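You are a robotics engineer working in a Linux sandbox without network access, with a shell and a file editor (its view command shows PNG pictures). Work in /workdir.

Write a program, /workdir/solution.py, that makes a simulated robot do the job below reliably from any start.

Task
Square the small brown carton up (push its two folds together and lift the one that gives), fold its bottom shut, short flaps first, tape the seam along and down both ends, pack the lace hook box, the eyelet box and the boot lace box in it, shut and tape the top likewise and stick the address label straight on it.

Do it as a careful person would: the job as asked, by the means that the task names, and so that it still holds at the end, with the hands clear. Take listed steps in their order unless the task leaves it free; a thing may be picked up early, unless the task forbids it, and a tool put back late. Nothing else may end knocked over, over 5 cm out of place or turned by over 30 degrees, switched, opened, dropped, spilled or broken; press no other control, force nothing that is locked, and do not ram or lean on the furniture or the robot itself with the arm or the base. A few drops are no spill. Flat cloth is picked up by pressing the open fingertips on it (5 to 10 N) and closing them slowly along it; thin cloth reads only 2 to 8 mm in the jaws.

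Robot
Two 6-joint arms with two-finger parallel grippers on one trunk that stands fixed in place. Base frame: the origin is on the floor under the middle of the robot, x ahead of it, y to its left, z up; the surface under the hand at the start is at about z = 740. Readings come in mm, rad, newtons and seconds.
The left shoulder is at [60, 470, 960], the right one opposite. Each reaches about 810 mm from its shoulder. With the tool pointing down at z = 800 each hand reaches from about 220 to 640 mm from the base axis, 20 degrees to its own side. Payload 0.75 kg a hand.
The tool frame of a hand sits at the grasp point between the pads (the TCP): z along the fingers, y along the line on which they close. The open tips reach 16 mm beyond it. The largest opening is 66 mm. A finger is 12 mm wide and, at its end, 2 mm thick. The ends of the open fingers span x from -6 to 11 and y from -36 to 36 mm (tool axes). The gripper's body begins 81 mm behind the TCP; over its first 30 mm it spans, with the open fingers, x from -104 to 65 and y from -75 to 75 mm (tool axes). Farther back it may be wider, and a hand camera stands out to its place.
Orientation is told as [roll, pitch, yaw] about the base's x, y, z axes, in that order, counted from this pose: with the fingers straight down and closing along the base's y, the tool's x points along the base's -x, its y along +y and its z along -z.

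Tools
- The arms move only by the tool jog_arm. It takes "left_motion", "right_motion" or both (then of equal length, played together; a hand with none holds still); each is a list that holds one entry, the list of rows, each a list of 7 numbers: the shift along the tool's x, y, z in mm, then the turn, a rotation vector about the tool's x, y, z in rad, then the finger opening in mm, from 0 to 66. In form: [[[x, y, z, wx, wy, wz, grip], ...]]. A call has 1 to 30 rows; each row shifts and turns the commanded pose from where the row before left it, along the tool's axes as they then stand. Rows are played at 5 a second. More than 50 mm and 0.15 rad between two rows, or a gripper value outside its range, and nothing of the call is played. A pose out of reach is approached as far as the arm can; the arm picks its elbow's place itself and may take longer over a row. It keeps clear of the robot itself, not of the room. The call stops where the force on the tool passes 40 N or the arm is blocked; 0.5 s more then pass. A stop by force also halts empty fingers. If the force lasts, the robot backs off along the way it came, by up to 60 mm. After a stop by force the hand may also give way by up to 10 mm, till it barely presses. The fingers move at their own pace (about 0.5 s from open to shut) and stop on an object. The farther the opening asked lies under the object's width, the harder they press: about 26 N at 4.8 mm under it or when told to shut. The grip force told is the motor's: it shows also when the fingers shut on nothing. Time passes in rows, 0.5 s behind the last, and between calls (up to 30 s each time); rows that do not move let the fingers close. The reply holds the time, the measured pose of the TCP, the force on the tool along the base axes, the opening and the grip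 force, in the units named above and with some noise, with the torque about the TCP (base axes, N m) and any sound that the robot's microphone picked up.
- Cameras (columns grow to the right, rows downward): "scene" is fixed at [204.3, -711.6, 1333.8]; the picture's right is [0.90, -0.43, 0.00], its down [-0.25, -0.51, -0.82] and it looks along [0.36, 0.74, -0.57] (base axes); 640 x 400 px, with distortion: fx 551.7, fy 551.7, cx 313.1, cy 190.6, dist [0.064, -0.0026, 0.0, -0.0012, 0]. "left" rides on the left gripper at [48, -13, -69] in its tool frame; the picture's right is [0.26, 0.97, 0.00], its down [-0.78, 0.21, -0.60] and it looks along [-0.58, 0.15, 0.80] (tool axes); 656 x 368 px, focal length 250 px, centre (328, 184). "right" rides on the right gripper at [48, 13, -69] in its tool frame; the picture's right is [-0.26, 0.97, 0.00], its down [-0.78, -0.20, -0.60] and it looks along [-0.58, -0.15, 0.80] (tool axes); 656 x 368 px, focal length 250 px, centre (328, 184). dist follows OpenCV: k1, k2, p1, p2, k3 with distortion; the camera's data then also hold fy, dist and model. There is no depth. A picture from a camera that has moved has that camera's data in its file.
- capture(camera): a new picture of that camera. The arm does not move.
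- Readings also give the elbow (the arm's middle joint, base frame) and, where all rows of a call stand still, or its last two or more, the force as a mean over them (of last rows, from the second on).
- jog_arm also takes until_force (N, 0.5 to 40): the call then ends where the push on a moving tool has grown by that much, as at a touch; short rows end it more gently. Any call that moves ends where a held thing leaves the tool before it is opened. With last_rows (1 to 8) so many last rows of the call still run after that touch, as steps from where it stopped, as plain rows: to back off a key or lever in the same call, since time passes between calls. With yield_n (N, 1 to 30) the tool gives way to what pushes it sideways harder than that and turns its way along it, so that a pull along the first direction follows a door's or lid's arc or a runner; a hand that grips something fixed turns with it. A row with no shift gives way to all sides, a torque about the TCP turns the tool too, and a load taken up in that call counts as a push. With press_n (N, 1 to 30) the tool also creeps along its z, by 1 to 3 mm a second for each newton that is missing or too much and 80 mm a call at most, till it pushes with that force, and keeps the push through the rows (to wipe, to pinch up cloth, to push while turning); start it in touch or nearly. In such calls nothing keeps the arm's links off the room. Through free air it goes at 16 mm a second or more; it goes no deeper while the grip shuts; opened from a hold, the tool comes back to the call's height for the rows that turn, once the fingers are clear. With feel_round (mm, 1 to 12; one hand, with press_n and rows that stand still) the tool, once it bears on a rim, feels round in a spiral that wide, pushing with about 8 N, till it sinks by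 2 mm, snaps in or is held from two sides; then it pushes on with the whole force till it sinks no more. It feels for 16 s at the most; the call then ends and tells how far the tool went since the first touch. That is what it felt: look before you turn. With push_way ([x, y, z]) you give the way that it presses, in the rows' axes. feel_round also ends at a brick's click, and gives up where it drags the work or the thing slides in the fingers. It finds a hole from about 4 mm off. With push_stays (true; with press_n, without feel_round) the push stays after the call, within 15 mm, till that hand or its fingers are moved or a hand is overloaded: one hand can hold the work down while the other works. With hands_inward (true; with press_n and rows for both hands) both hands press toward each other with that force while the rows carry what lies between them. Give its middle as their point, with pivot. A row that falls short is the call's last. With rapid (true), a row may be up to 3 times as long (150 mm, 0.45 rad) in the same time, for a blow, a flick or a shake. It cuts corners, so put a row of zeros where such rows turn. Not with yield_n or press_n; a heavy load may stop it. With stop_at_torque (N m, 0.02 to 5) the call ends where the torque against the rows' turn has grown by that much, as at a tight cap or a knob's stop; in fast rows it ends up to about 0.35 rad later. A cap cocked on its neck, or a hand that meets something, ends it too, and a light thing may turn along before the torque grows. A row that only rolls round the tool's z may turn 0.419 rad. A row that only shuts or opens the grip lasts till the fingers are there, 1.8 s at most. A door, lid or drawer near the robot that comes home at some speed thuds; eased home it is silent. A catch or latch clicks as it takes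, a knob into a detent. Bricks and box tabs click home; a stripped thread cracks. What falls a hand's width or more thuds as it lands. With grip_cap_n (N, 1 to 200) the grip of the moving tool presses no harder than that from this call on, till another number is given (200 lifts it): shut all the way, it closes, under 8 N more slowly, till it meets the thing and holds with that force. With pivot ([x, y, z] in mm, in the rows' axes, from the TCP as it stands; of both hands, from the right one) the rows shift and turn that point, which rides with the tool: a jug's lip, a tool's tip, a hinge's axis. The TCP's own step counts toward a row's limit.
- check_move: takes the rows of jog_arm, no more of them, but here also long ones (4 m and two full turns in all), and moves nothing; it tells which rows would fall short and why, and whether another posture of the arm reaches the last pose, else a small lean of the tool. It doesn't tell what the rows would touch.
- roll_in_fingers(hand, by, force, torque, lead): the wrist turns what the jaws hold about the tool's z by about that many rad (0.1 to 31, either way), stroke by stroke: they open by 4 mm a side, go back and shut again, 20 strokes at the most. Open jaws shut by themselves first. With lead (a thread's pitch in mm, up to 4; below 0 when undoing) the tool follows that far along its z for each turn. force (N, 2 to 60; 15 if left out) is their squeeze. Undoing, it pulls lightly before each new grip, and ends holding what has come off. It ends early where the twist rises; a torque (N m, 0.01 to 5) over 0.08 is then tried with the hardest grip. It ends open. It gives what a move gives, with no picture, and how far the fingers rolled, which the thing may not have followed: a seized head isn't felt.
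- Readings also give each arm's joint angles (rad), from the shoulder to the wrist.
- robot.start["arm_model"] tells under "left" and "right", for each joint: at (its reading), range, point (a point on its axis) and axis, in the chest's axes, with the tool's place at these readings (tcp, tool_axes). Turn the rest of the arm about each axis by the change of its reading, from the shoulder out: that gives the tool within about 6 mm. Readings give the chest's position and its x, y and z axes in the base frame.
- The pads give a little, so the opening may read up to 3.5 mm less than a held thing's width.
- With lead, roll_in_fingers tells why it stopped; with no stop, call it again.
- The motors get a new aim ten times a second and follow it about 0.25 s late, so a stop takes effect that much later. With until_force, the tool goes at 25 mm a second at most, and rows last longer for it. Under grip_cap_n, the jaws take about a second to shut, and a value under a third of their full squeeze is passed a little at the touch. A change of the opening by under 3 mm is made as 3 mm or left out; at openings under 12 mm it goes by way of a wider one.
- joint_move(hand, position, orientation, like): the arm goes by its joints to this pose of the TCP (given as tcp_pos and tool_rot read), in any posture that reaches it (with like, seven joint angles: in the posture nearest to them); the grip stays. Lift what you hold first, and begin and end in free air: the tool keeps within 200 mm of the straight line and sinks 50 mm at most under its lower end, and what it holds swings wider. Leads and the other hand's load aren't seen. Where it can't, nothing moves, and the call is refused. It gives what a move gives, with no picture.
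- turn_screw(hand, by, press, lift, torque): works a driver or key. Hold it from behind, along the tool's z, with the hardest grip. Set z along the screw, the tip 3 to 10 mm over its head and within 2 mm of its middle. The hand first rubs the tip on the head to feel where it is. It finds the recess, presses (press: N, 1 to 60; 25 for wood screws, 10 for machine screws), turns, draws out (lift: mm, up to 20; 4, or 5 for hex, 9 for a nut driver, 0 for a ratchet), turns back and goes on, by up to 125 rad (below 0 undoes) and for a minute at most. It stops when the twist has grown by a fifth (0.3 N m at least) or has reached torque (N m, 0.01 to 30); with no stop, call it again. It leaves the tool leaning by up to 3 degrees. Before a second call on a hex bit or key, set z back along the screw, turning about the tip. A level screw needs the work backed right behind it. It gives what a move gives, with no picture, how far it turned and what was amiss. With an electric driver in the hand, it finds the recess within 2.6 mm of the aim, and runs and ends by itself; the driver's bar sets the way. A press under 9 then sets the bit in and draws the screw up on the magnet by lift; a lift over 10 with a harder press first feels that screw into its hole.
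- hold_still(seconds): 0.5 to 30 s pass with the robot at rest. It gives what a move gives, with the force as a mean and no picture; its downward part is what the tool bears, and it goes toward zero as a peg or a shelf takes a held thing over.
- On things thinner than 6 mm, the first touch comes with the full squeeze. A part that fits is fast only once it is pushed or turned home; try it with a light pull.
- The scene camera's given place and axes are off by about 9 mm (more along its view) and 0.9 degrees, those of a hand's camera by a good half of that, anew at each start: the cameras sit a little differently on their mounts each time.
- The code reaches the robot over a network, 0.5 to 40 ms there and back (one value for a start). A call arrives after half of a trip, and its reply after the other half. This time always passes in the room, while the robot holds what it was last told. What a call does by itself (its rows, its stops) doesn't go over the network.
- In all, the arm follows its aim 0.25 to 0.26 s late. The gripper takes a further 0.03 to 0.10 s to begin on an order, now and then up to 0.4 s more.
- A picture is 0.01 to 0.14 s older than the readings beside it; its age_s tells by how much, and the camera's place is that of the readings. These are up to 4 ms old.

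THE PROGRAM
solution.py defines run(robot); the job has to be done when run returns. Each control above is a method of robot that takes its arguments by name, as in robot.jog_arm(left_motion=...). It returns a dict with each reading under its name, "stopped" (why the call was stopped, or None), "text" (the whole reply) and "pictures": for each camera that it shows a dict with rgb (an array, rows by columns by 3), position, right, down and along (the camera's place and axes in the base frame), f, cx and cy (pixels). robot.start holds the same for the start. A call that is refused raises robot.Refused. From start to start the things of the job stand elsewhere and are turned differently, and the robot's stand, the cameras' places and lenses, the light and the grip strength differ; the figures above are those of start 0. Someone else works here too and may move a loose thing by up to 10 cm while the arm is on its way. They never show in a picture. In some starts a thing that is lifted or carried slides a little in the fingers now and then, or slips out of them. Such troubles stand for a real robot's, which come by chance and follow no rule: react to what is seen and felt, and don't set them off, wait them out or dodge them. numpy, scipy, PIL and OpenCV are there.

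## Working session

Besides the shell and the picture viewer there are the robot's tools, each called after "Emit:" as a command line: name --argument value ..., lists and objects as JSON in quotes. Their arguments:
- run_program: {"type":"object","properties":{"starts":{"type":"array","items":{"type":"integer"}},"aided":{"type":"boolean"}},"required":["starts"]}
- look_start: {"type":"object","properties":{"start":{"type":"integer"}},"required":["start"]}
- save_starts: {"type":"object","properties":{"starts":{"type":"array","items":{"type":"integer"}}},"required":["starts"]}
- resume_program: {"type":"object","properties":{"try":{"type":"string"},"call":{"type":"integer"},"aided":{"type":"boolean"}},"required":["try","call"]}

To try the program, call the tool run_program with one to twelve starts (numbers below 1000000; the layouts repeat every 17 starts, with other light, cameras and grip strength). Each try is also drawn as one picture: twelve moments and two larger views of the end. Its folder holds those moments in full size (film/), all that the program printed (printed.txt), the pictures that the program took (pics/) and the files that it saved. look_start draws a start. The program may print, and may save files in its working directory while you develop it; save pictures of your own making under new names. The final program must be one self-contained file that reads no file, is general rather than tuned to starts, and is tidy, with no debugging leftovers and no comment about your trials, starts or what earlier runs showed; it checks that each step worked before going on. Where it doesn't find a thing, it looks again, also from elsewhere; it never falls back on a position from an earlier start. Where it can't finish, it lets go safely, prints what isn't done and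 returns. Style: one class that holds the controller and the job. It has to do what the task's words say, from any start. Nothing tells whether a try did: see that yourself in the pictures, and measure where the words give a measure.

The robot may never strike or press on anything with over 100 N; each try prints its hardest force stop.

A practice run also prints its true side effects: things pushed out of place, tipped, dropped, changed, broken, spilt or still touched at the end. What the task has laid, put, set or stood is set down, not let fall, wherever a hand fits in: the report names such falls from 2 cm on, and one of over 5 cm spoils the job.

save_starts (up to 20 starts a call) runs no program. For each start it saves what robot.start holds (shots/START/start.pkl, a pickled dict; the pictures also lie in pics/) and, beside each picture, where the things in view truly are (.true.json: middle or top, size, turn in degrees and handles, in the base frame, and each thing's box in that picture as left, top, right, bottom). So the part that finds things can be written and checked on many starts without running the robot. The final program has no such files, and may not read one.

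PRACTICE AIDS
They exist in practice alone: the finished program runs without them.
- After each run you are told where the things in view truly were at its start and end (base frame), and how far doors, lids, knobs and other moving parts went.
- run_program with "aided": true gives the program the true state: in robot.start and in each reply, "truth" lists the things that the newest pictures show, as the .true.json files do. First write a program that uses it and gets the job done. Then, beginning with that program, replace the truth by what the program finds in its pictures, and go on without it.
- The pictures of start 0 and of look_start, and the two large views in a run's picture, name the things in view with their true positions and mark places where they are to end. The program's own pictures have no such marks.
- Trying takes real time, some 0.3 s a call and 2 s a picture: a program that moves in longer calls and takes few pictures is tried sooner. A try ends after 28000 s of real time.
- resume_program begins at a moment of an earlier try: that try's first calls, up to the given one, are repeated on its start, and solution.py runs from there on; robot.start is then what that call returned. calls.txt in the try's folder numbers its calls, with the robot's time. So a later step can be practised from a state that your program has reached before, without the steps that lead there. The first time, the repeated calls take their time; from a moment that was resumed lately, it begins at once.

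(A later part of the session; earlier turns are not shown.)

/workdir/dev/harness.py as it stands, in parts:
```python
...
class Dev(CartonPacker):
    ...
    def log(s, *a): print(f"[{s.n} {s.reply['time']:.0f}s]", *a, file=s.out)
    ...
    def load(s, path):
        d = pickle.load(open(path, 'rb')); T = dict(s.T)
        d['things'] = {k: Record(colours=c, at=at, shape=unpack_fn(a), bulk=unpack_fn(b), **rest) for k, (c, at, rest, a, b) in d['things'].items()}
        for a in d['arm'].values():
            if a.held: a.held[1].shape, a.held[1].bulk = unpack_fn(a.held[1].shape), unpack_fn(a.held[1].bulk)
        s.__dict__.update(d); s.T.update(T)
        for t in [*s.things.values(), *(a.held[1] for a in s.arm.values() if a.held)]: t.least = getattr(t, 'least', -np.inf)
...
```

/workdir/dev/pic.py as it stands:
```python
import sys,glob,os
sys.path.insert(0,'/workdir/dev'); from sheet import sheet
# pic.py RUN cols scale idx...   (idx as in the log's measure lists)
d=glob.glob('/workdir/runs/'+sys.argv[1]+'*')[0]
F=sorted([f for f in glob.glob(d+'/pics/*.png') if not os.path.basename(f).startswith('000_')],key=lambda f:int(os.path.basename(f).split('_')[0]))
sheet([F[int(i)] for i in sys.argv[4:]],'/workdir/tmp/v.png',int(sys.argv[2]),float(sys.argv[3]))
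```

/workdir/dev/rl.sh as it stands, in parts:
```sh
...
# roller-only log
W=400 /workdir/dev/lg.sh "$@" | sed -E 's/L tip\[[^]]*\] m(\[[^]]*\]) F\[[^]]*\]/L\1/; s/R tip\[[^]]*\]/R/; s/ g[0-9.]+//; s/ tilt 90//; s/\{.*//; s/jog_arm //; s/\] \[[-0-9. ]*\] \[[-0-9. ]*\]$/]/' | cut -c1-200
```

```bash
cd /workdir; cat > dev/t21.py <<'E'
import pickle,numpy as np,glob,re,sys
np.set_printoptions(precision=0,suppress=True,linewidth=200)
for d in sorted(glob.glob('/workdir/runs/'+sys.argv[1]+'*')):
    T=pickle.load(open(d+'/trace.pkl','rb')); stage=''
    for l in open(d+'/log.txt'):
        if '=====' in l: stage=l.split()[-1]
        if 'out of reach,' in l:
            n=int(l[1:].split()[0]); t=[t for t in T if t['n']==n]
            m=re.search(r'(left|right) hand out of reach[^(]*\((row \d+): ([^;]*);.*?short by ([^)]*)',l)
            print(d[-3:],n,stage,m[1][0],m[2],m[3][-22:],m[4][:20].replace(' and',''),*[(x['who'],x['rows']) for x in t[:1]],*[np.degrees(x['q']) for x in t[:1]],*[np.degrees(x['cmd']) for x in t[:1]])
E
python3 dev/t21.py 090 | cut -c1-200; grep -n "rows=" dev/harness.py | cut -c250-500
```

```text
101 76 survey r row 25  meet the robot's body 15.0 mm 0.0 rad ('sweep', 21) [ 109.  -26.  143.  -49.   78. -113.] [ 109.  -26.  143.  -49.   78. -113.]
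101 78 survey r row 1  meet the robot's body 16.0 mm 0.017 ra ('sweep', 7) [ 109.  -26.  143.  -49.   78. -113.] [ 109.  -26.  143.  -49.   78. -113.]
101 80 survey r row 2  meet the robot's body 22.0 mm 0.035 ra ('sweep', 7) [ 109.  -26.  141.  -48.   79. -115.] [ 109.  -26.  141.  -48.   79. -115.]
101 82 survey r row 1  meet the robot's body 14.0 mm 0.017 ra ('sweep', 7) [ 109.  -26.  140.  -48.   79. -115.] [ 109.  -26.  140.  -48.   79. -115.]
101 378 tape1 r row 4  meet the robot's body 3.0 mm 0.0 rad ('play', 7) [-36. -77. 154.  61. 106.  29.] [-37. -77. 154.  61. 106.  29.]
101 379 tape1 r row 6 (1 is at the shoulder) 19.0 mm 0.0 rad ('play', 6) [-56. -71. 135.  72. 125.  30.] [-56. -71. 135.  72. 125.  30.]
101 567 pack2 l row 2 pose from this posture 3.0 mm 0.017 rad ('sweep', 13) [65. 24. 79. 26.  4.  0.] [65. 24. 80. 26.  4.  0.]
102 397 tape1 r row 2 pose from this posture 7.0 mm 0.017 rad ('sweep', 23) [ -8.  -6. 137. -20.  -2.  16.] [ -8.  -6. 137. -21.  -2.  17.]
102 422 tape1 r row 6 (1 is at the shoulder) 17.0 mm 0.07 rad ('sweep', 38) [  -9.   -5.  144. -175.   52.  154.] [  -9.   -5.  144. -175.   52.  154.]
102 426 tape1 r row 2 (1 is at the shoulder) 25.0 mm 0.14 rad ('sweep', 13) [  -8.  -24.  148. -167.    3.  168.] [  -8.  -24.  148. -168.    3.  168.]
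102 491 tape1 r row 3 (1 is at the shoulder) 6.0 mm 0.017 rad ('sweep', 21) [ -18.  -19.  129. -154.   -6.  168.] [ -18.  -19.  129. -154.   -6.  168.]
103 78 survey r row 16  meet the robot's body 14.0 mm 0.017 ra ('sweep', 29) [109. -36. 145. -43.  87. -25.] [109. -36. 145. -43.  87. -25.]
103 80 survey r row 2  meet the robot's body 15.0 mm 0.017 ra ('sweep', 5) [109. -36. 141. -43.  90. -27.] [109. -36. 141. -43.  90. -27.]
103 82 survey r row 1  meet the robot's body 11.0 mm 0.035 ra ('sweep', 4) [109. -36. 141. -43.  90. -27.] [109. -36. 141. -43.  90. -27.]
103 84 survey r row 1  meet the robot's body 25.0 mm 0.017 ra ('sweep', 4) [109. -36. 141. -43.  90. -27.] [109. -36. 141. -43.  90. -27.]
103 722 tape2 r row 2 pose from this posture 25.0 mm 0.105 ra ('sweep', 7) [-25. -11. 143.  40.   6. -76.] [-25. -11. 143.  40.   6. -76.]
103 726 tape2 r row 1 pose from this posture 15.0 mm 0.087 ra ('sweep', 7) [-25. -11. 142.  45.   5. -81.] [-25. -11. 142.  47.   5. -82.]
103 778 label l row 4 (1 is at the shoulder) 10.0 mm 0.052 ra ('sweep', 3) [  56.   30.   75. -174.    5.   89.] [  56.   30.   75. -174.    5.   89.]
103 781 label l row 1 (1 is at the shoulder) 16.0 mm 0.07 rad ('sweep', 3) [  58.   30.   72. -163.    2.   77.] [  58.   30.   72. -164.    2.   79.]
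104 55 survey r row 15  meet the robot's body 6.0 mm 0.035 rad ('sweep', 9) [ -44.  -14.  156. -117.  -74. -112.] [ -44.  -14.  156. -117.  -74. -112.]
104 57 survey r row 1  meet the robot's body 15.0 mm 0.07 rad ('sweep', 3) [ -44.  -14.  156. -117.  -74. -112.] [ -44.  -14.  156. -117.  -74. -112.]
104 301 tape1 r row 2 (1 is at the shoulder) 5.0 mm 0.017 rad ('sweep', 28) [ -13.  -33.  137.  175.  -13. -170.] [ -13.  -34.  137.  175.  -13. -170.]
104 650 tape2 r row 2 (1 is at the shoulder) 6.0 mm 0.017 rad ('sweep', 13) [   9.  -29.  129.  173.   -7. -109.] [   9.  -29.  129.  172.   -7. -108.]
104 655 tape2 r row 2 (1 is at the shoulder) 32.0 mm 0.14 rad ('sweep', 13) [ 23. -25. 109. 169.  -5. -99.] [ 23. -25. 109. 168.  -5. -97.]
104 659 tape2 r row 2 (1 is at the shoulder) 28.0 mm 0.122 ra ('sweep', 13) [ 28. -27. 109. 168.  -5. -96.] [ 28. -27. 109. 167.  -5. -95.]
105 310 tape1 r row 3 (1 is at the shoulder) 25.0 mm 0.122 ra ('sweep', 22) [ -27.  -33.  113. -149.   -7.  171.] [ -27.  -33.  113. -149.   -7.  171.]
105 350 tape1 r row 2 pose from this posture 15.0 mm 0.122 ra ('sweep', 6) [-34. -14. 136.  15.   5.  -5.] [-34. -14. 136.  14.   5.  -3.]
107 290 tape1 r row 2 (1 is at the shoulder) 20.0 mm 0.087 ra ('sweep', 20) [  27.  -33.  123.  161.   -5. -121.] [  27.  -33.  123.  161.   -5. -121.]
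107 310 tape1 r row 19 pose from this posture 19.0 mm 0.087 ra ('sweep', 9) [ -5. -34. 150.  33.   2. -21.] [ -4. -34. 150.  29.   2. -16.]
107 385 tape1 r row 6 (1 is at the shoulder) 17.0 mm 0.105 ra ('sweep', 23) [ -23.  -55.  140. -126.  -20.  176.] [ -23.  -55.  140. -126.  -20.  176.]
109 328 tape1 r row 2 pose from this posture 3.0 mm 0.035 rad ('sweep', 8) [-10. -19. 146.  18.   6.  -8.] [-10. -19. 146.  18.   6.  -9.]
111 287 tape1 r row 3 (1 is at the shoulder) 17.0 mm 0.087 ra ('sweep', 11) [  37.  -26.  113.  170.   -7. -110.] [  37.  -26.  113.  169.   -7. -108.]
111 291 tape1 r row 1 (1 is at the shoulder) 23.0 mm 0.087 ra ('sweep', 19) [  39.  -24.  110.  169.   -2. -108.] [ 39. -24. 110.  -9.   2.  70.]
111 296 tape1 r row 1 pose from this posture 20.0 mm 0.122 ra ('sweep', 11) [  38.  -24.  109.  162.   -1. -100.] [ 38. -24. 109. -22.   1.  84.]
113 50 survey r row 14  meet the robot's body 15.0 mm 0.087 ra ('sweep', 8) [ -29.  -16.  158. -108.  -68. -110.] [ -29.  -16.  158. -108.  -68. -110.]
113 52 survey r row 1  meet the robot's body 20.0 mm 0.087 ra ('sweep', 3) [ -29.  -16.  158. -108.  -68. -110.] [ -30.  -16.  158. -108.  -68. -110.]
113 332 tape1 r row 2 (1 is at the shoulder) 14.0 mm 0.07 rad ('sweep', 13) [  39.  -22.  117.  169.   -5. -119.] [  39.  -22.  117.  170.   -5. -120.]
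115 414 tape1 r row 2  meet the robot's body 7.0 mm 0.0 rad ('play', 2) [-15.  42. 160. -18. -82.  -5.] [-15.  42. 160. -18. -82.  -5.]
116 687 label l row 3 (1 is at the shoulder) 4.0 mm 0.035 rad ('sweep', 7) [  55.   28.   66. -167.    3.   98.] [  55.   28.   67. -168.    4.   99.]
rift=a.adrift, rows=len(paths[h]), last=np.diff(np.array(paths[h])[-3:], axis=0)))
```

```bash
cd /workdir; python3 - <<'E'
import pickle,numpy as np
np.set_printoptions(precision=0,suppress=True,linewidth=200)
for r,a,b in ((111,284,302),(113,328,338),(104,298,306),(116,287,292)):
    T=pickle.load(open(f'/workdir/runs/090_start{r}/trace.pkl','rb')); C=[l.split() for l in open(f'/workdir/runs/090_start{r}/calls.txt')]
    print('==',r)
    for i in range(a,b):
        c=C[i-1]; t=[t for t in T if t['n']==i]
        print(i,c[3],round(float(c[1])-float(C[i-2][1]),1),*[(x['who'],x['rows']) for x in t],*[np.degrees(x['q']) for x in t],*[np.degrees(x['cmd']) for x in t])
E
grep -n "Refused" -r dev/*.py | head -5
```

```text
== 111
284 jog_arm 2.2 ('play', 8) [ -6.   7. 151.  17. -36.  -9.] [ -6.   5. 151.  17. -36.  -9.]
285 jog_arm 7.6 ('sweep', 23) [ 38. -32. 123.  94. -15. -43.] [ 38. -33. 122.  91. -15. -41.]
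286 jog_arm 1.4
287 joint_move 1.1 ('sweep', 11) [  37.  -26.  113.  170.   -7. -110.] [  37.  -26.  113.  169.   -7. -108.]
288 joint_move 0.8
289 jog_arm 0.8
290 joint_move 1.1
291 joint_move 1.2 ('sweep', 19) [  39.  -24.  110.  169.   -2. -108.] [ 39. -24. 110.  -9.   2.  70.]
292 joint_move 1.7
293 jog_arm 0.7
294 joint_move 1.0
295 joint_move 1.1
296 jog_arm 5.2 ('sweep', 11) [  38.  -24.  109.  162.   -1. -100.] [ 38. -24. 109. -22.   1.  84.]
297 jog_arm 1.5
298 jog_arm 0.9
299 jog_arm 0.7 ('sweep', 20) [29. 12. 68. 30. 76. 77.] [29. 11. 67. 30. 76. 77.]
300 jog_arm 1.2 ('play', 5) [30. 30. 46. 28. 92. 87.] [30. 29. 45. 28. 92. 86.]
301 jog_arm 1.1 ('settle', 1) [30. 30. 45. 28. 92. 87.] [30. 29. 44. 29. 92. 86.]
== 113
328 jog_arm 6.6 ('play', 8) [  8.   3. 161.   7. -40.   1.] [  9.   0. 160.   8. -40.   1.]
329 joint_move 0.8 ('sweep', 21) [ 40. -27. 127. 105. -15. -65.] [ 40. -27. 126. 103. -15. -63.]
330 jog_arm 1.6
331 joint_move 1.1
332 joint_move 1.0 ('sweep', 13) [  39.  -22.  117.  169.   -5. -119.] [  39.  -22.  117.  170.   -5. -120.]
333 joint_move 1.4
334 jog_arm 6.0
335 jog_arm 1.5
336 jog_arm 0.8 ('sweep', 18) [33. 18. 59. 31. 83. 78.] [33. 17. 58. 32. 82. 77.]
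337 jog_arm 0.8 ('play', 5) [34. 31. 46. 29. 92. 84.] [35. 30. 43. 29. 93. 85.]
== 104
298 jog_arm 4.9 ('play', 8) [-12.   9. 149.  15. -36.  -5.] [-12.   6. 149.  15. -36.  -5.]
299 jog_arm 1.0 ('sweep', 18) [ -14.  -22.  137.  148.  -16. -142.] [ -14.  -24.  136.  149.  -15. -143.]
300 joint_move 1.2
301 joint_move 1.3 ('sweep', 28) [ -13.  -33.  137.  175.  -13. -170.] [ -13.  -34.  137.  175.  -13. -170.]
302 joint_move 1.3
303 jog_arm 5.5
304 jog_arm 1.6
305 jog_arm 0.8 ('sweep', 20) [32. 14. 66. 31. 76. 80.] [32. 13. 65. 31. 76. 80.]
== 116
287 jog_arm 2.1 ('play', 8) [-24.   3. 159. -35. -40.  16.] [-25.   1. 158. -36. -40.  17.]
288 jog_arm 2.2 ('sweep', 4) [-20.   2. 148. -34. -16.  30.] [-20.   1. 146. -36. -16.  32.]
289 joint_move 1.5
290 jog_arm 6.1 ('sweep', 19) [30. 13. 67. 31. 78. 82.] [30. 12. 66. 32. 77. 81.]
291 jog_arm 1.6 ('play', 5) [31. 31. 44. 30. 94. 91.] [31. 30. 43. 30. 94. 91.]
dev/j3.py:14:            except (RuntimeError, s.robot.Refused) as e:
dev/mock.py:10:    class Refused(Exception): pass
dev/off.py:6:    class Refused(Exception): pass
```

```bash
cd /workdir; grep -n -B1 -A14 "def resync" src/*.py | cut -d- -f3- | cut -c1-140; grep -l "left the tool" runs/08[5-9]*/log.txt; grep -h -E "left the tool|thud" runs/08[5-9]*/log.txt | grep -v "row [123] " | cut -c1-170; grep -h lifted runs/089*/res.txt | awk '{print $1,$2}' | sort | uniq -c; grep -h -E "lifted|upright" runs/089*/res.txt | grep '^0 0' | cut -c5-120; grep -E "measure tape gun|fetch_gun|fingers.*w2[12]" runs/090_start103/log.txt | cut -c1-200 | head -24
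```

```text
src/20_motion.py:62:    def resync(self, hand):
        """Go on from where the arm is, as the robot does after a stop."""
        arm = self.arm[hand]
        arm.command, arm.goal, arm.adrift = self.read_pose(hand), self.joints(hand), True
        arm.sense, arm.bias, arm.push = np.zeros(6), np.zeros(6), np.zeros(3)

    def order(self, hand, q):
        """Take q as the arm's goal, and give the joint angles to command for it."""
        arm = self.arm[hand]
        arm.sense, arm.goal = np.clip(arm.sense + (q - arm.goal) / 0.004, -1, 1), q
        return q - arm.offset + arm.bias + give(hand, q, arm.sense, [(arm.tip, arm.push)] + arm.loads)

    def anchor(self, hand, q):
        """Go to q by an absolute move, after which the commanded pose is known exactly."""
        arm = self.arm[hand]
runs/085_start1/log.txt
runs/085_start8/log.txt
runs/088_start11/log.txt
runs/088_start12/log.txt
runs/088_start27/log.txt
runs/088_start34/log.txt
runs/089_start11/log.txt
runs/089_start26/log.txt
[655 1197s]   !! jog_arm ['stopped in row 4 (right hand): the held thing left the tool; the commanded pose is now the measured one'] [ 0.8 -0.4  1.2] [2.8 2.3 0.3]
[631 1240s]   !! joint_move ['stopped (right hand): the held thing left the tool; the commanded pose is now the measured one'] [ 3.7 -8.5  3. ] [ 1.1 -3.5 -9.4]
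[207 456s]   !! jog_arm ['stopped in row 4 (right hand): the held thing left the tool; the commanded pose is now the measured one'] [-0.9  0.9 -2. ] [-5.6 -6.2 -1.7]
[209 436s]   !! jog_arm ['stopped in row 8 (right hand): the held thing left the tool; the commanded pose is now the measured one'] [ 1.5 -1.3  2.4] [ 0.8 -2.1  4.3]
[209 436s] TROUBLE exp the move was stopped (stopped in row 8 (right hand): the held thing left the tool; the commanded pose is now the measured one) @<lambda>>exp>move
[254 475s]   !! jog_arm ['stopped in row 7 (right hand): the held thing left the tool; the commanded pose is now the measured one'] [2.9 0.6 3. ] [-0.4 -0.1  1.1]
[254 475s] TROUBLE exp the move was stopped (stopped in row 7 (right hand): the held thing left the tool; the commanded pose is now the measured one) @<lambda>>exp>move
     11 -4 0
     11 0 -4
     11 0 0
     11 4 0
lifted 64 True turned [ 0.6  4.4 -0.4] grip [ 0.8  1.1 -1.1] roller [ -1.4  -2.5 -15.4] tilt 10 w 21.7
upright 66 True turned [0.5 4.2 0.9] grip [-2.2  4.5 10.8] roller [  1.6  -0.9 -27. ] tilt 94 w 21.7
lifted 58 True turned [ 2.   2.7 -1.3] grip [7.4 4.5 1.2] roller [ -8.5  -9.  -12.2] tilt 8 w 21.6
upright 60 True turned [ 1.2  2.7 -0.3] grip [ 3.7  4.4 -1.5] roller [-3.9 -5.4 -9.3] tilt 93 w 21.6
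lifted 50 True turned [-0.3 -5.5  1.5] grip [ -4.4 -13.4  -0.4] roller [ 3.5 19.1 21.2] tilt 0 w 21.6
upright 52 True turned [-1.5 -5.   0.2] grip [-0.1 -8.5  2.4] roller [-0.7  9.5 16.6] tilt 85 w 21.6
lifted 62 True turned [-0.1 -4.4 -0.1] grip [ 4.5 -0.9 -1.1] roller [-5.5  0.5 16.9] tilt 1 w 21.8
upright 64 True turned [-2.3 -3.6 -0.2] grip [ 4.6 -0.9  3.9] roller [-5.   0.6 10.3] tilt 86 w 21.8
lifted 98 True turned [-1.2  1.   0.2] grip [ 3.1  0.2 -0.6] roller [-2.9  0.4 -2.4] tilt 7 w 21.6
upright 100 True turned [-1.   1.4 -0.5] grip [0.  2.6 2.4] roller [-0.4 -4.7 -6.8] tilt 91 w 21.6
lifted 67 True turned [ 0.  -5.8 -0.7] grip [0.6 0.  0.3] roller [-2.3 -2.5 21.2] tilt 0 w 21.8
upright 69 True turned [ 1.  -5.5 -0.3] grip [ 0.8 -2.4 -5. ] roller [-2.7  1.1 24.6] tilt 85 w 21.8
lifted 74 True turned [ 1.1  0.3 -0.5] grip [ 7.5  5.7 -0. ] roller [-7.8 -7.7 -1.7] tilt 6 w 21.6
upright 76 True turned [ 1.9 -0.4 -0.6] grip [ 0.5  6.6 -2.4] roller [-1.  -9.   2.5] tilt 90 w 21.6
lifted 53 True turned [ 0.6 -4.7 -0.6] grip [15.6  6.   1.4] roller [-16.7  -8.1  14.2] tilt 1 w 21.8
upright 55 True turned [ 0.4 -4.6 -0.2] grip [8.9 9.4 5. ] roller [ -9.5 -10.1  11.1] tilt 86 w 21.6
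lifted 49 True turned [1.2 0.2 0.7] grip [ 2.2 -5.  -1.1] roller [-1.9  7.7 -0.2] tilt 6 w 21.6
upright 51 True turned [-1.1  0.4 -0.2] grip [0.7 3.6 5.2] roller [-0.8 -4.4 -6. ] tilt 90 w 21.6
lifted 48 True turned [-1.7  0.1 -1. ] grip [ 9.5  2.2 -1.6] roller [-10.2  -5.7   2.2] tilt 6 w 21.8
upright 50 True turned [ 0.2  0.2 -0.1] grip [ 2.7  7.3 -2.7] roller [-2.7 -7.7  1.8] tilt 90 w 21.8
lifted 55 True turned [-0.6 -1.2 -0.3] grip [ 1.5 -0.1  3.5] roller [-1.7 -0.8  1.3] tilt 4 w 21.8
upright 57 True turned [-0.6 -1.1 -0.2] grip [ 4.3 -3.1  5.4] roller [-4.4  2.5 -1.3] tilt 89 w 21.8
[111 222s]   measure tape gun [28, 29, 25] from [ 460. -485.   10.  769.] to [ 461.7 -483.6   11.9  769. ] sup 0.82 sh 0.95 TRUE [461.0, -486.0, 769.0] 11.0 tilt 0
[278 607s]   measure tape gun [54, 55] from [ 461.7 -483.6   11.9  769. ] to [ 463.9 -483.7   12.4  769. ] sup 0.78 sh 0.95 TRUE [461.0, -486.0, 769.0] 11.0 tilt 0
[299 648s]   measure tape gun [58] from [ 463.9 -483.7   12.4  769. ] to [ 466.  -483.2   12.8  769. ] sup 0.72 sh 0.94 TRUE [461.0, -486.0, 769.0] 11.0 tilt 0
[300 649s]    .fetch_gun:1405  L tip[323.9 -207.3 918.3] m[0.7 0.3 3.2] F[-0 1 22] R tip[398.2 -516.5 765.3] m[-0.7 -0.1 -0.5] F[-4 -0 8] TRUE [ 372.3 -171.3  861. ] -146.0 tilt 90 W 87.3 {'leftB': 92
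[301 650s]    .fetch_gun:1407  L tip[323.8 -207.4 918.2] m[0.6 0.2 3.1] F[-4 8 22] R tip[402.4 -515.3 752.8] m[-0.3 0.2 -1 ] F[-4 1 9] 
[302 652s]    .fetch_gun:1408  L tip[323.8 -207.4 918.2] m[0.6 0.2 3.1] F[-4 6 22] R tip[422.7 -510.8 752.2] m[-1.5 -0.2 -1.6] F[-8 1 -1] 
[303 653s]    .fetch_gun:1410  L tip[323.9 -207.4 918.2] m[0.7 0.2 3.1] F[-4 6 21] R tip[415.2 -511.9 753.5] m[-0.2 0.7 -0.3] F[5 -1 -1] 
[307 658s]    .fingers:487  L tip[324 -207.6 918.3] m[0.8 -0  3.2] F[-2 4 22] R tip[417.1 -513.1 755.1] m[1.7 -0.5 1.3] F[3 0 -0] w21.6 g26.0 
[308 660s]    .fetch_gun:1418  R tip[628.4 -502.2 836.3] m[0 0 0] F[2 -2 -2] ROLLER[ 14.5 -418.7 -145.5] turned[-0 -5.6 1.9] axle[-0 57.3] TRUE [ 372.3 -171.3  861. ] -146.0 tilt 90 W 87.3 {'leftB': 9
[308 660s] TROUBLE tape1 the move was stopped (stopped in row 8 (right hand): the held thing left the tool; the commanded pose is now the measured one) @shut_and_tape>fetch_gun>move
[333 709s]   measure tape gun [62, 63] from [ 466.  -483.2   12.8  769. ] to [ 471.  -493.1   15.3  769. ] sup 0.79 sh 0.95 TRUE [469.0, -496.0, 769.0] 14.0 tilt 0
[354 750s]   measure tape gun [66] from [ 471.  -493.1   15.3  769. ] to [ 472.7 -492.    15.6  769. ] sup 0.70 sh 0.93 TRUE [469.0, -496.0, 769.0] 14.0 tilt 0
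[355 751s]    .fetch_gun:1405  L tip[322.1 -202.8 918.2] m[-1.3 -0.5 3.1] F[0 1 21] R tip[406.5 -526.7 765.8] m[-0.8 1.9 0 ] F[-5 2 8] TRUE [ 372.8 -163.7  861. ] -144.0 tilt 90 W 87.6 {'leftB': 92, '
[357 753s]    .fetch_gun:1407  L tip[322.1 -202.8 918.2] m[-1.3 -0.5 3.1] F[1 2 22] R tip[411.8 -528.1 752.3] m[0.7 -0.7 -1.5] F[-5 2 9] 
[358 755s]    .fetch_gun:1408  L tip[322.1 -202.8 918.2] m[-1.3 -0.5 3.1] F[-0 1 22] R tip[432.4 -522.8 752.7] m[0.1 -1.3 -1.1] F[-9 1 8] 
[359 756s]    .fetch_gun:1410  L tip[322.1 -202.8 918.2] m[-1.3 -0.5 3.1] F[0 2 22] R tip[423.9 -524  751.4] m[-0.9 -0.4 -2.4] F[6 -1 -0] 
[363 760s]    .fingers:487  L tip[322.1 -202.8 918.2] m[-1.3 -0.5 3.1] F[1 2 21] R tip[426.9 -524.4 756 ] m[2 -0.8 2.2] F[-4 1 7] w21.6 g25.5 
[364 763s]    .fetch_gun:1418  L tip[322.1 -202.8 918.2] m[-1.3 -0.5 3.1] F[0 2 22] R tip[632.2 -497.7 833.4] m[1.3 2.5 1.4] F[ 5 -2 -15] w21.6 g26.1 ROLLER[ 16.6 -424.8 -84.5] turned[1.1 0.2 0 ] axle
[620 1198s]    .fingers:487  R tip[401.4 -103  810.5] m[-0.2 -3.2 1.5] F[4 4 10] w22.3 g14.1 TRUE [ 361.9 -186.9  792. ] 53.0 tilt 90 W 87.7 {'leftB': 90, 'frontB': 90, 'backB': 90, 'rightB': 90, 'rig
[653 1290s]   measure tape gun [97, 98] from [ 466.  -483.2   12.8  769. ] to [ 480.6 -488.     9.1  769. ] sup 0.76 sh 0.95 TRUE [478.0, -490.0, 769.0] 8.0 tilt 0
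[672 1328s]   measure tape gun [101] from [ 480.6 -488.     9.1  769. ] to [ 483.4 -486.8    9.8  769. ] sup 0.75 sh 0.94 TRUE [478.0, -490.0, 769.0] 8.0 tilt 0
[673 1330s]    .fetch_gun:1405  L tip[337.7 -227.1 849.3] m[1.3 -1.6 1.7] F[-2 6 22] R tip[413.9 -516.5 764.3] m[-0.8 -0.1 -1.5] F[-4 1 8] 
[675 1332s]    .fetch_gun:1407  L tip[337.7 -227.1 849.3] m[1.4 -1.6 1.7] F[-2 5 23] R tip[419 -515.7 753.8] m[0.4 0.1 -0 ] F[-5 0 9] 
[676 1333s]    .fetch_gun:1408  L tip[337.8 -227.1 849.2] m[1.4 -1.6 1.6] F[-2 5 22] R tip[439.8 -512.1 753.7] m[-0.4 -0.1 -0.1] F[-8 1 6] 
```

```bash
cd /workdir; for r in 107 113 115; do echo == $r; awk '/===== tape1/,/===== turn/' runs/090_start$r/log.txt | grep -E "shut_long_flaps|measure carton|start_tape|roll_on_wall|touch_wall|heard" | sed -E "s/ +/ /g; s/ tilt ([0-9]+) W ([0-9.]+).*/ t\1 W\2/; s/turned.*axle\[[^]]*\]//; s/^\[([0-9]+) [0-9]+s\]/\1/; s/:1[0-9]+//; s/ g[0-9.]+//; s/\] \[.*$/]/" | cut -c1-215 | sed -n 3,15p; done
```

```text
== 107
265 .shut_long_flaps L tip[306.3 -148.2 961.4] m[-2.3 -1.5 -0.5] F[ 6 -17 -0] R tip[389.5 -193.4 914.8] m[0.2 0.3 5.1] F[8 -0 17] TRUE [ 371.3 -178.7 861. ] -145.0 t90 W87.2
266 .shut_long_flaps L tip[331.6 -181.9 924.4] m[0.5 -2.5 12.1] F[-1 1 8] R tip[390.2 -193.9 914.7] m[0.9 -0.2 4.9] F[5 -1 17] w50.8 TRUE [ 372.4 -179.6 861. ] -145.0 t90 W87.3
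267 .shut_long_flaps L tip[318.6 -202.7 924 ] m[0.8 -1.1 8.9] F[-10 16 5] TRUE [ 371.4 -178.6 861. ] -145.0 t90 W87.3
268 .shut_long_flaps L tip[324.3 -217.8 923.8] m[0.6 -1 8.7] F[-13 20 4] TRUE [ 371.4 -178.6 861. ] -145.0 t90 W87.3
269 .shut_long_flaps L tip[324.4 -217.9 916.3] m[0.8 -1.1 1.2] F[ 9 -15 24] TRUE [ 371.4 -178.6 861. ] -145.0 t90 W87.3
273 measure carton [54, 55] from [ 370.4 -179.4 34.5 87.9 90. 90. 90. 90. ] to [ 368.1 -176.2 34.9 86.1 90. 90. 90. 90. ] sup 0.92 sh 0.98 TRUE [ 371.4 -179.6 861. ] -145.0 t90 W87.3
295 .start_tape L tip[325.4 -216.3 916.3] m[1.7 0.5 1.2] F[1 0 22] R tip[473.8 -103 871.2] m[1.2 0.2 1.7] F[-19 -12 -14] w21.6 ROLLER[126.7 -2.2 -38.5]  
297 !! jog_arm ['heard: rip']
297 .roll_on_wall L tip[325.4 -216.3 916.3] m[1.7 0.6 1.2] F[-0 1 22] R tip[454.3 -117.8 865.3] m[1.5 -0.8 -3.8] F[24 16 2] w22.1 ROLLER[115.8 -1.3 -44.5]  TRUE [ 371.4 -179.6 861. ] -145.0 t90 W87.3
298 !! jog_arm ['heard: rip']
298 .touch_wall L tip[325.4 -216.2 916.4] m[1.7 0.6 1.3] F[-0 0 24] R tip[443.8 -122.8 870 ] m[0.9 1.2 0.6] F[-12 -7 -14] w23.0 ROLLER[116.4 -3.4 -41.6]  TRUE [ 371.4 -179.6 862. ] -145.0 t90 W87.3
299 .roll_on_wall L tip[325.5 -216.4 916.6] m[1.8 0.4 1.5] F[-1 -0 23] R tip[438.3 -125.5 897.4] m[-4.7 -1.6 -5.4] F[24 17 6] w23.0 ROLLER[114.5 -17.7 -12.6]  TRUE [ 363.5 -176.8 862. ] -141.0 t90 W87.3
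300 .roll_on_wall L tip[325.4 -216.3 916.6] m[1.7 0.5 1.5] F[-1 0 22] R tip[438.1 -126.3 902.6] m[-1.6 -0.1 -0.1] F[-12 -6 -14] w23.0 ROLLER[113.1 -18 -7.6]  
== 113
306 .shut_long_flaps L tip[306.3 -145.3 958.9] m[-0.3 1 -2.9] F[ 6 -20 -0] R tip[390.8 -182.2 915.9] m[-0.4 0.3 6.1] F[-3 -4 12] w51.2 TRUE [ 376.3 -167.9 861. ] -136.0 t90 W87.2
307 .shut_long_flaps L tip[335.5 -177.3 923.7] m[1.6 -2.1 11.4] F[-0 -3 9] R tip[391.4 -182.5 916 ] m[0.2 -0.1 6.2] F[-1 -4 15] w51.3 TRUE [ 376.4 -167.8 861. ] -136.0 t90 W87.3
308 .shut_long_flaps L tip[325.6 -200.8 923.4] m[2.4 -0.9 8.3] F[-9 17 4] 
309 .shut_long_flaps L tip[332 -215 923.7] m[1 -0.7 8.6] F[-12 18 4] TRUE [ 376.4 -167.8 861. ] -136.0 t90 W87.3
310 .shut_long_flaps L tip[332.9 -215.8 918.3] m[1.9 -1.5 3.2] F[-2 1 22] TRUE [ 375.4 -166.8 861. ] -136.0 t90 W87.3
314 measure carton [60, 61] from [ 371.6 -170.2 43.3 86.6 90. 90. 90. 90. ] to [ 370.3 -169. 43.8 86.1 90. 90. 90. 90. ] sup 0.93 sh 0.98 TRUE [ 376.4 -167.8 861. ] -136.0 t90 W87.3
337 .start_tape L tip[333.4 -215.2 918.4] m[2.4 -0.9 3.3] F[-0 1 23] R tip[462.5 -81 869.4] m[0.1 -0.3 -0.1] F[-19 -12 -14] w21.8 ROLLER[124.3 2.7 -43.2]  
340 !! jog_arm ['heard: rip']
340 .roll_on_wall L tip[333.4 -215.2 918.4] m[2.4 -0.9 3.3] F[0 0 22] R tip[447.7 -100.3 866.3] m[2.7 -2.9 -2.2] F[18 13 1] w22.3 ROLLER[116.9 1.3 -46.3]  
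341 !! jog_arm ['heard: rip']
341 .touch_wall L tip[333.4 -215.1 918.4] m[2.4 -0.8 3.3] F[-1 1 24] R tip[439.2 -107.8 869.4] m[3 -1.9 1.3] F[-6 -2 -8] w23.5 ROLLER[113.5 -2.2 -44.1]  TRUE [ 376.4 -167.8 862. ] -136.0 t90 W87.3
342 !! jog_arm ['heard: rip']
342 .roll_on_wall L tip[333.4 -215.1 918.4] m[2.4 -0.8 3.4] F[-0 1 24] R tip[434.5 -110.6 896.8] m[-2 -4.9 -4.8] F[24 18 4] w23.5 ROLLER[114 -10.6 -14.7]  TRUE [ 372.3 -168.2 862. ] -134.0 t90 W87.3
== 115
342 .shut_long_flaps L tip[303.7 -149.5 961.5] m[-1.1 1.3 -0.3] F[ 4 -19 -2] R tip[385 -197.4 913.8] m[1.5 0.9 4 ] F[1 0 10] TRUE [ 367.8 -179.7 861. ] -144.0 t90 W87.6
343 .shut_long_flaps L tip[327.7 -184.5 927.3] m[0 -1.3 15 ] F[1 -4 9] R tip[386.1 -198.9 913.3] m[2.6 -0.6 3.6] F[2 -3 12] w50.7 TRUE [ 368.8 -180.7 861. ] -144.0 t90 W87.6
344 .shut_long_flaps L tip[314.2 -206.2 924.6] m[0.5 -0 9.5] F[-9 16 4] TRUE [ 367.8 -179.7 861. ] -144.0 t90 W87.6
345 .shut_long_flaps L tip[318.2 -220.9 925.7] m[-1.2 0.6 10.6] F[-11 18 3] TRUE [ 367.8 -179.7 861. ] -144.0 t90 W87.6
346 .shut_long_flaps L tip[318.6 -221.1 919.4] m[-0.9 0.4 4.3] F[-5 8 22] TRUE [ 367.8 -179.7 861. ] -144.0 t90 W87.6
350 measure carton [68, 69] from [ 365.8 -183.5 35.2 86.7 90. 90. 90. 90. ] to [ 366.1 -183.2 35.5 86. 90. 90. 90. 90. ] sup 0.91 sh 0.98 TRUE [ 367.8 -179.7 861. ] -144.0 t90 W87.6
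370 .start_tape L tip[319.7 -221.5 919.4] m[0.3 -0 4.3] F[0 1 23] R tip[470.6 -108.2 870.4] m[0.7 1 0.9] F[-18 -12 -14] w21.8 ROLLER[124 5.5 -37.6]  
372 !! jog_arm ['heard: rip']
372 .roll_on_wall L tip[319.7 -221.5 919.4] m[0.2 -0 4.3] F[0 1 23] R tip[451.3 -124.9 867.1] m[1 -1.7 -2 ] F[18 13 0] w22.4 ROLLER[114.6 3.2 -40.6]  
373 .touch_wall L tip[319.7 -221.6 919.6] m[0.2 -0.1 4.5] F[0 1 24] R tip[442.5 -132.2 870.5] m[2.2 -1.9 1.1] F[-13 -7 -14] w23.6 ROLLER[116.4 -2.1 -39.8]  TRUE [ 366.8 -179.7 862. ] -144.0 t90 W87.6
374 !! jog_arm ['heard: rip, rip']
374 .roll_on_wall L tip[319.8 -221.7 919.9] m[0.3 -0.2 4.9] F[0 1 23] R tip[436.9 -134.1 898.2] m[-3.6 -3.9 -4.7] F[25 16 5] w23.6 ROLLER[113.7 -11.8 -10.6]  TRUE [ 360.8 -178.6 863. ] -141.0 t90 W87.6
375 .start_tape L tip[319.7 -221.7 919.5] m[0.2 -0.2 4.4] F[-1 1 23] R tip[459.3 -117.7 902.6] m[0.1 -0.8 -2.9] F[19 12 5] w21.8 ROLLER[117 -10.9 -6.7]  TRUE [ 361.8 -177.6 861. ] -141.0 t90 W87.6
```

```bash
cd /workdir; for d in runs/090_start*; do echo -n "${d: -3} "; awk '/=====/{st=$NF} /measure carton/{ match($0,/to \[[^]]*\]/); s=substr($0,RSTART+4,RLENGTH-5); split(s,a," "); last[st]=sprintf("%.0f,%.0f,%.0f",a[1],a[2],a[3]) } END{ n=split("crease1 shift1 tape1 turn shift2 pack2 crease2 tape2",k," "); for(i=1;i<=n;i++) printf "%s=%s ",k[i],last[k[i]]; print ""}' $d/log.txt; done; cat dev/t17.py | head -30 | cut -c1-200; python3 - <<'E'
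import json,glob
seen={}
for f in glob.glob('/workdir/shots/*/pics/*scene.true.json'):
    for t in json.load(open(f)) if isinstance(json.load(open(f)),list) else json.load(open(f)).get('things',[]):
        seen.setdefault(t['name'],[]).append(t)
for k,v in seen.items(): print(k,len(v),v[0].get('centre'),v[0].get('size'))
E
```

```text
101 crease1=361,-191,96 shift1=372,-192,30 tape1=372,-192,30 turn=374,-194,25 shift2=372,-201,46 pack2=371,-202,45 crease2=373,-202,44 tape2=373,-200,45 
102 crease1=353,-189,95 shift1=362,-158,38 tape1=357,-149,49 turn= shift2= pack2= crease2= tape2= 
103 crease1=353,-191,97 shift1=370,-170,35 tape1=370,-164,35 turn=382,-163,25 shift2=364,-169,56 pack2=369,-175,52 crease2=369,-175,53 tape2=368,-175,54 
104 crease1=355,-183,96 shift1=374,-181,35 tape1=376,-181,35 turn=360,-187,19 shift2=364,-179,53 pack2=366,-178,54 crease2=372,-180,53 tape2=372,-179,54 
105 crease1=356,-160,91 shift1=370,-178,36 tape1=370,-178,36 turn=369,-179,23 shift2=358,-193,52 pack2=357,-195,53 crease2= tape2= 
107 crease1=351,-183,100 shift1=370,-179,34 tape1=338,-183,42 turn= shift2= pack2= crease2= tape2= 
109 crease1=354,-186,98 shift1=380,-137,42 tape1=375,-139,47 turn=375,-140,47 shift2= pack2= crease2= tape2= 
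111 crease1=351,-198,100 shift1=371,-182,34 tape1=377,-189,36 turn=361,-195,18 shift2=362,-186,54 pack2=362,-186,54 crease2=361,-188,54 tape2=373,-170,58 
113 crease1=353,-179,100 shift1=372,-170,43 tape1=368,-167,46 turn=370,-156,26 shift2=371,-174,53 pack2=371,-174,53 crease2=380,-175,52 tape2=380,-174,52 
115 crease1=353,-177,99 shift1=366,-184,35 tape1=361,-180,39 turn=369,-184,29 shift2=364,-183,53 pack2=365,-184,53 crease2=362,-188,52 tape2=361,-188,54 
116 crease1=364,-186,103 shift1=370,-183,34 tape1=370,-182,34 turn=370,-212,30 shift2=367,-177,53 pack2=366,-178,53 crease2=366,-180,52 tape2=367,-178,53 
117 crease1=347,-191,98 shift1=368,-180,35 tape1=369,-179,35 turn=367,-179,24 shift2=364,-181,54 pack2=363,-180,54 crease2=362,-184,53 tape2=362,-183,53 
exec(open('/workdir/dev/mock.py').read())
import cv2
s=Mock(int(sys.argv[1])); s.push_board()
for k,t in s.things.items(): print(k,t.at)
s.stands(upright_carton,np.r_[374,-200,45,90,0,0,0,0],TABLE+CARD+2*HIGH-1)
im=np.full((700,1400,3),255,np.uint8)
for k,t in s.things.items():
    for p in (t.bulk or t.shape)(t.at):
        q=np.c_[600-p[:,1],800-p[:,0]].astype(np.int32); cv2.polylines(im,[cv2.convexHull(q)],True,(0,0,0))
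    cv2.putText(im,k,(int(600-t.at[1]),int(800-t.at[0])),0,.4,(0,0,255))
for h in SIDE: cv2.circle(im,(int(600-shoulder(h)[1]),690),8,(255,0,0))
cv2.imwrite('/workdir/tmp/v.png',im)
for n in GOODS:
    print(n,[ (g,round(s.choose('right',[(None,s.picking_way(n,*g))],(n,*SIDE),66).room,1)) for g in s.packing_grasps(n)])
    print('  left',[ (g[:2],round(s.choose('left',[(None,s.picking_way(n,*g))],(n,*SIDE),66).room,1)) for g in [(h,d,0,2) for d in (70,55,85,100,115) for h in (0,180)]])
small brown carton 17 [440.0, -278.0, 742.0] [200.0, 101.0, 4.0]
lace hook box 17 [321.0, 122.0, 766.0] [50.0, 80.0, 35.0]
small brown carton inside 17 None [188.0, 128.0]
eyelet box 17 [324.0, 209.0, 765.0] [50.0, 70.0, 32.0]
boot lace box 17 [326.0, 293.0, 764.0] [44.0, 115.0, 30.0]
address label 17 [532.0, 33.0, 815.0] [76.0, 114.0, 0.0]
small brown carton left bottom flap 16 [353.0, -269.0, 748.0] None
small brown carton front bottom flap 16 [356.0, -299.0, 742.0] None
small brown carton left wall 17 [433.0, -249.0, 748.0] None
goods board 16 [324.0, 207.0, 744.0] [250.0, 140.0, 9.0]
small brown carton back bottom flap 17 [389.0, -435.0, 751.0] None
small brown carton back wall 17 [473.0, -414.0, 751.0] None
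small brown carton right bottom flap 8 [400.0, -463.0, 744.0] None
label feeder 14 [558.0, 33.0, 777.0] [120.0, 118.0, 75.0]
small brown carton left top flap 17 [513.0, -230.0, 748.0] None
small brown carton right wall 6 [480.0, -444.0, 744.0] None
small brown carton front top flap 15 [481.0, -101.0, 742.0] None
small brown carton back top flap 10 [484.0, -301.0, 751.0] None
small brown carton right top flap 1 [457.0, -429.0, 744.0] None
```

```bash
cd /workdir; grep -h -E "measure (lace hook|eyelet|boot lace) box \[[0-9]+\] from \[ *3[0-9.]+ +-[12]" runs/090*/log.txt | sed -E 's/ +/ /g; s/.*measure (....).*\] from/\1/; s/TRUE//' | awk '{print}' | sed -E 's/\[ /[/g' | cut -c1-130; grep -n -E "measure boot" runs/090_start105/log.txt | cut -c1-100; awk '/===== label/{n++} n==1' runs/090_start117/log.txt | grep -v settle | sed -E "s/ +/ /g; s/TRUE \[ 3[0-9][0-9].*//; s/^\[([0-9]+) [0-9]+s\]/\1/" | cut -c1-170 | head -40
```

```text
lace [335.2 -213.8 135.1 749. ] to [334.8 -214.3 134.5 749. ] sup 0.95 sh 1.00  [333.0, -216.0, 765.0] 44.0 tilt 0
eyel [380. -166.3 135.2 749. ] to [380.3 -161.5 136.9 749. ] sup 0.96 sh 0.67  [379.0, -164.0, 763.0] 46.0 tilt 0
boot [395.7 -21.2 14.9 749. ] to [402.2 -22.1 13.2 749. ] sup 0.65 sh 0.87  [396.0, -29.0, 764.0] -78.0 tilt 0
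boot [371. -201.8 135.2 783. ] to [365.1 -200.4 139.1 783. ] sup 0.56 sh 0.83  [366.0, -201.0, 796.0] 46.0 tilt 5
lace [335.1 -189.8 142.5 749. ] to [335.3 -191.1 141.4 749. ] sup 0.94 sh 1.00  [337.0, -192.0, 765.0] 52.0 tilt 0
eyel [373.9 -138. 142.5 749. ] to [378.7 -133.6 140.9 749. ] sup 0.89 sh 0.80  [379.0, -135.0, 763.0] 51.0 tilt 0
boot [369.4 -174.7 142.5 783. ] to [374.7 -176.8 145. 783. ] sup 0.68 sh 0.86  [376.0, -177.0, 795.0] -125.0 tilt 3
lace [332.8 -194.4 143.4 749. ] to [328. -194.4 143.6 749. ] sup 1.00 sh 1.00  [329.0, -189.0, 765.0] -125.0 tilt 0
eyel [369.7 -141.5 143.5 749. ] to [370.8 -135.5 145.9 749. ] sup 0.91 sh 0.65  [371.0, -130.0, 763.0] -123.0 tilt 0
boot [365.9 -178.4 143.5 783. ] to [379.8 -179.9 147.9 783. ] sup 0.60 sh 0.70  [382.0, -175.0, 795.0] 61.0 tilt 1
lace [300. -20. 0. 740.] to [305.6 -21. 0.9 740. ] sup 0.69 sh 1.00  [301.0, -19.0, 757.0] 90.0 tilt 0
lace [324.3 -208.6 142.3 749. ] to [328.9 -206.7 143.4 749. ] sup 1.00 sh 1.00  [326.0, -206.0, 765.0] -127.0 tilt 8
eyel [300. -20. 0. 740.] to [299.7 -25.4 0.5 740. ] sup 1.00 sh 0.95  [296.0, -24.0, 756.0] 90.0 tilt 0
eyel [362.4 -156.1 142.3 749. ] to [365.6 -158.1 145.5 749. ] sup 0.91 sh 0.63  [363.0, -157.0, 763.0] -125.0 tilt 0
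boot [300. -20. 0. 740.] to [298. -19.5 0.5 740. ] sup 1.00 sh 0.95  [295.0, -19.0, 755.0] 90.0 tilt 0
boot [357.1 -194.9 142.4 783. ] to [361.7 -189.5 145.4 783. ] sup 0.24 sh 0.67  [359.0, -187.0, 795.0] -125.0 tilt 1
lace [330.2 -201.1 143.7 749. ] to [329.5 -196.8 143. 749. ] sup 1.00 sh 1.00  [331.0, -199.0, 767.0] -126.0 tilt 12
eyel [366.9 -147.9 143.8 749. ] to [366.8 -142. 142.3 749. ] sup 0.80 sh 0.68  [370.0, -142.0, 763.0] -127.0 tilt 0
boot [362.1 -185.7 143.8 783. ] to [369.8 -189.4 144.1 783. ] sup 0.55 sh 0.71  [379.0, -186.0, 795.0] 54.0 tilt 1
lace [337.6 -190.4 143.2 749. ] to [333.6 -191.5 143.3 749. ] sup 1.00 sh 1.00  [339.0, -191.0, 765.0] -126.0 tilt 0
eyel [375. -137.3 143.2 749. ] to [377.7 -134.2 142.5 749. ] sup 0.93 sh 0.81  [382.0, -134.0, 763.0] -127.0 tilt 0
boot [370.9 -174.4 143.2 783. ] to [373.9 -176.7 142.6 783. ] sup 0.32 sh 0.78  [391.0, -184.0, 796.0] 53.0 tilt 5
lace [331.9 -199.9 143.1 749. ] to [324.8 -200.2 143.8 749. ] sup 0.97 sh 1.00  [325.0, -199.0, 765.0] 55.0 tilt 0
eyel [369.3 -147. 143. 749. ] to [369.8 -141.3 142.9 749. ] sup 0.82 sh 0.82  [369.0, -140.0, 763.0] 54.0 tilt 0
boot [365.1 -184. 143.1 783. ] to [366.6 -185. 144.4 783. ] sup 0.64 sh 0.90  [367.0, -182.0, 796.0] -125.0 tilt 5
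lace [333.2 -193.9 142.9 749. ] to [331.9 -193.3 143. 749. ] sup 1.00 sh 1.00  [332.0, -195.0, 765.0] -127.0 tilt 0
eyel [370.7 -141.2 142.8 749. ] to [371.9 -137.8 145.3 749. ] sup 0.94 sh 0.77  [373.0, -139.0, 763.0] -125.0 tilt 0
boot [366.4 -178.2 142.8 783. ] to [364.4 -174.3 144.7 783. ] sup 0.52 sh 0.84  [367.0, -176.0, 796.0] -126.0 tilt 5
lace [330.1 -196.7 143.5 749. ] to [325.5 -197.9 143.4 749. ] sup 0.97 sh 1.00  [315.0, -199.0, 765.0] 53.0 tilt 0
eyel [367.2 -143.5 143.6 749. ] to [366.6 -138.6 144.7 749. ] sup 0.88 sh 0.67  [356.0, -140.0, 763.0] 55.0 tilt 0
boot [363.3 -180.4 143.5 783. ] to [370. -182. 144.7 783. ] sup 0.48 sh 0.79  [358.0, -181.0, 796.0] -126.0 tilt 5
8:[90 202s]   measure boot lace box [27, 28, 26] from [320. 285.  20. 749.] to [332.1 293.   -2.1 74
370:[548 1060s]   measure boot lace box [86] from [332.1 293.   -2.1 749. ] to [333.7 293.1  -1.8 74
389:[569 1093s]   measure boot lace box [87] from [300. -20.   0. 740.] to [298.  -19.5   0.5 740. ]
411:[592 1126s]   measure boot lace box [88] from [ 357.1 -194.9  142.4  783. ] to [ 361.7 -189.5  1
768 ===== label
768 choose right (0, 20, -90) room 32 [ 69. 51. 69. -87. 53. 23.] 0.0s
770 measure label [110] from [539.1 74.3 10.4 815. ] to [534.4 69.6 12.7 815. ] sup 0.86 sh 0.94 TRUE [533.0, 72.0, 815.0] -79.0 tilt 0
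771 .stick_label:1748 R tip[449.6 49.1 814.4] m[-0.9 -1.5 -0.6] F[0 5 3] 
774 .stick_label:1750 R tip[488.8 60.1 815.5] m[-0.7 0.6 0.5] F[-9 -16 5] 
775 .fingers:487 R tip[489.7 60.8 815.6] m[0.2 1.4 0.6] F[-8 -14 5] 
776 .stick_label:1753 R tip[475.3 57.6 830.3] m[0.5 1.4 0.3] F[8 17 -9] 
777 .stick_label:1754 R tip[441.6 50.5 875.8] m[0.9 2 0.8] F[7 15 -7] 
778 .stick_label:1755 R tip[439.3 52.1 966.4] m[-1.4 3.6 1.4] F[0 -2 -6] 
786 .stick_label:1762 R tip[348.4 -210.6 923.4] m[-0.3 0.5 1.4] F[3 2 8] 
787 .stick_label:1762 R tip[348.3 -210.7 909.7] m[-0.4 0.3 2.7] F[3 2 7] 
788 .stick_label:1762 R tip[344.6 -217.6 890.7] m[0.6 -0.1 3.7] F[4 2 7] 
789 .stick_label:1762 R tip[341.3 -222.4 869.8] m[0.9 -0.1 2.8] F[4 4 7] 
790 .stick_label:1762 R tip[339.2 -223.9 858.6] m[-0 0 2.6] F[4 3 6] 
790 choose left (-90, 40) room 24 [ 72. 51. 48. -40. 44. 56.] 0.0s
792 .stick_label:1764 L tip[362.8 -168.1 852.5] m[-0.7 1.6 -1.4] F[0 -1 4] 
793 .stick_label:1764 L tip[362 -168 848.8] m[-1.5 1.7 -2.1] F[-3 14 18] 
794 .fingers:487 L tip[361.9 -168.4 848.8] m[-1.6 1.3 -2 ] F[-3 12 18] R tip[338 -224.9 857.2] m[-1.2 -1 1.2] F[-0 0 -3] 
795 .stick_label:1766 L tip[361.8 -168.6 848.8] m[-1.7 1.1 -2 ] F[-2 9 18] R tip[315.7 -257.1 862.4] m[1.5 0.5 6.4] F[5 4 -7] 
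796 .stick_label:1767 L tip[361.7 -169.5 863.6] m[-1.8 0.2 -2.2] F[0 1 -7] 
803 choose right (90, 60) room 71 [ 29. 27. 83. 27. 84. -121.] 0.0s
806 .stick_label:1774 R tip[387.5 -177.2 862 ] m[-0.4 0.6 -1.5] F[5 2 6] 
807 .stick_label:1775 R tip[387.2 -177.6 851.3] m[-0.8 0.3 -1.2] F[4 1 5] 
808 .stick_label:1775 R tip[385.9 -178.5 843.7] m[-2 -0.6 -5.8] F[-4 -2 15] 
809 .stick_label:1774 R tip[371.2 -164.4 862.5] m[1 0.4 -1 ] F[12 6 -3] 
810 .stick_label:1775 R tip[368.9 -164 850.2] m[-1.4 0.7 -2.3] F[4 2 5] 
811 .stick_label:1775 R tip[368.1 -166.1 842.9] m[-2.1 -1.4 -6.6] F[3 2 16] 
812 .stick_label:1774 R tip[353.7 -150.9 862.6] m[1.1 0.8 -0.9] F[12 7 -3] 
813 .stick_label:1775 R tip[351.5 -151.2 849.4] m[-1.1 0.5 -3.1] F[2 1 4] 
814 .stick_label:1775 R tip[350.4 -153.3 843.5] m[-2.1 -1.7 -6 ] F[3 0 14] 
815 .stick_label:1774 R tip[373.5 -194.6 862.4] m[-2.5 -0.7 -1.1] F[-3 -1 -7] 
816 .stick_label:1775 R tip[376.4 -194.6 851.7] m[0.4 -0.7 -0.8] F[3 1 4] 
817 .stick_label:1775 R tip[375 -195.9 844.1] m[-1 -2 -5.4] F[0 1 16] 
818 .stick_label:1774 R tip[360.1 -180.3 862.5] m[1.8 0.5 -1 ] F[12 7 -3] 
819 .stick_label:1775 R tip[357.5 -179.4 851.2] m[-0.8 1.4 -1.3] F[3 2 5] 
820 .stick_label:1775 R tip[355.7 -180.9 843.7] m[-2.6 -0.1 -5.8] F[-4 -3 13] 
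821 .stick_label:1774 R tip[340.2 -166.3 863.4] m[-0.4 1.5 -0.1] F[9 5 -5] 
822 .stick_label:1775 R tip[339.6 -166.1 851.2] m[-1 1.6 -1.3] F[4 1 5] 
823 .stick_label:1775 R tip[337.8 -168.5 843.5] m[-2.9 -0.8 -6 ] F[1 -0 14] 
824 .stick_label:1774 R tip[364.3 -210.9 863.5] m[0.2 -0.9 -0 ] F[0 1 -6] 
```

```bash
cd /workdir; awk '/===== label/{n++} n==1' runs/090_start117/log.txt | grep -E "measure|!!" | sed -E "s/ +/ /g" | cut -c1-200; python3 dev/pic.py 090_start117 3 0.7 110 111 112 113 114 115
```

```text
[770 1431s] measure label [110] from [539.1 74.3 10.4 815. ] to [534.4 69.6 12.7 815. ] sup 0.86 sh 0.94 TRUE [533.0, 72.0, 815.0] -79.0 tilt 0
[838 1540s] measure carton [111, 112] from [ 361.8 -183.4 53.4 91.5 88.9 90. 90. 90. ] to [ 364.3 -194.1 51.4 93.6 92.7 90. 90. 90. ] sup 0.89 sh 0.99 TRUE [ 354.6 -194.8 792. ] 51.0 tilt 90 W 87.6 {'
[838 1540s] measure label [111, 112] from [ 364.3 -194.1 51.4 847. ] to [501.1 3.4 100.8 847. ] sup 0.29 sh 0.54 TRUE [533.0, 72.0, 815.0] -79.0 tilt 0
[857 1578s] measure carton [113, 114, 115] from [ 364.3 -194.1 51.4 93.6 92.7 90. 90. 90. ] to [ 364.1 -194.4 51.4 92.6 90.7 90. 86.7 90. ] sup 0.95 sh 0.99 TRUE [ 354.6 -194.8 792. ] 51.0 tilt 90 W 8
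```

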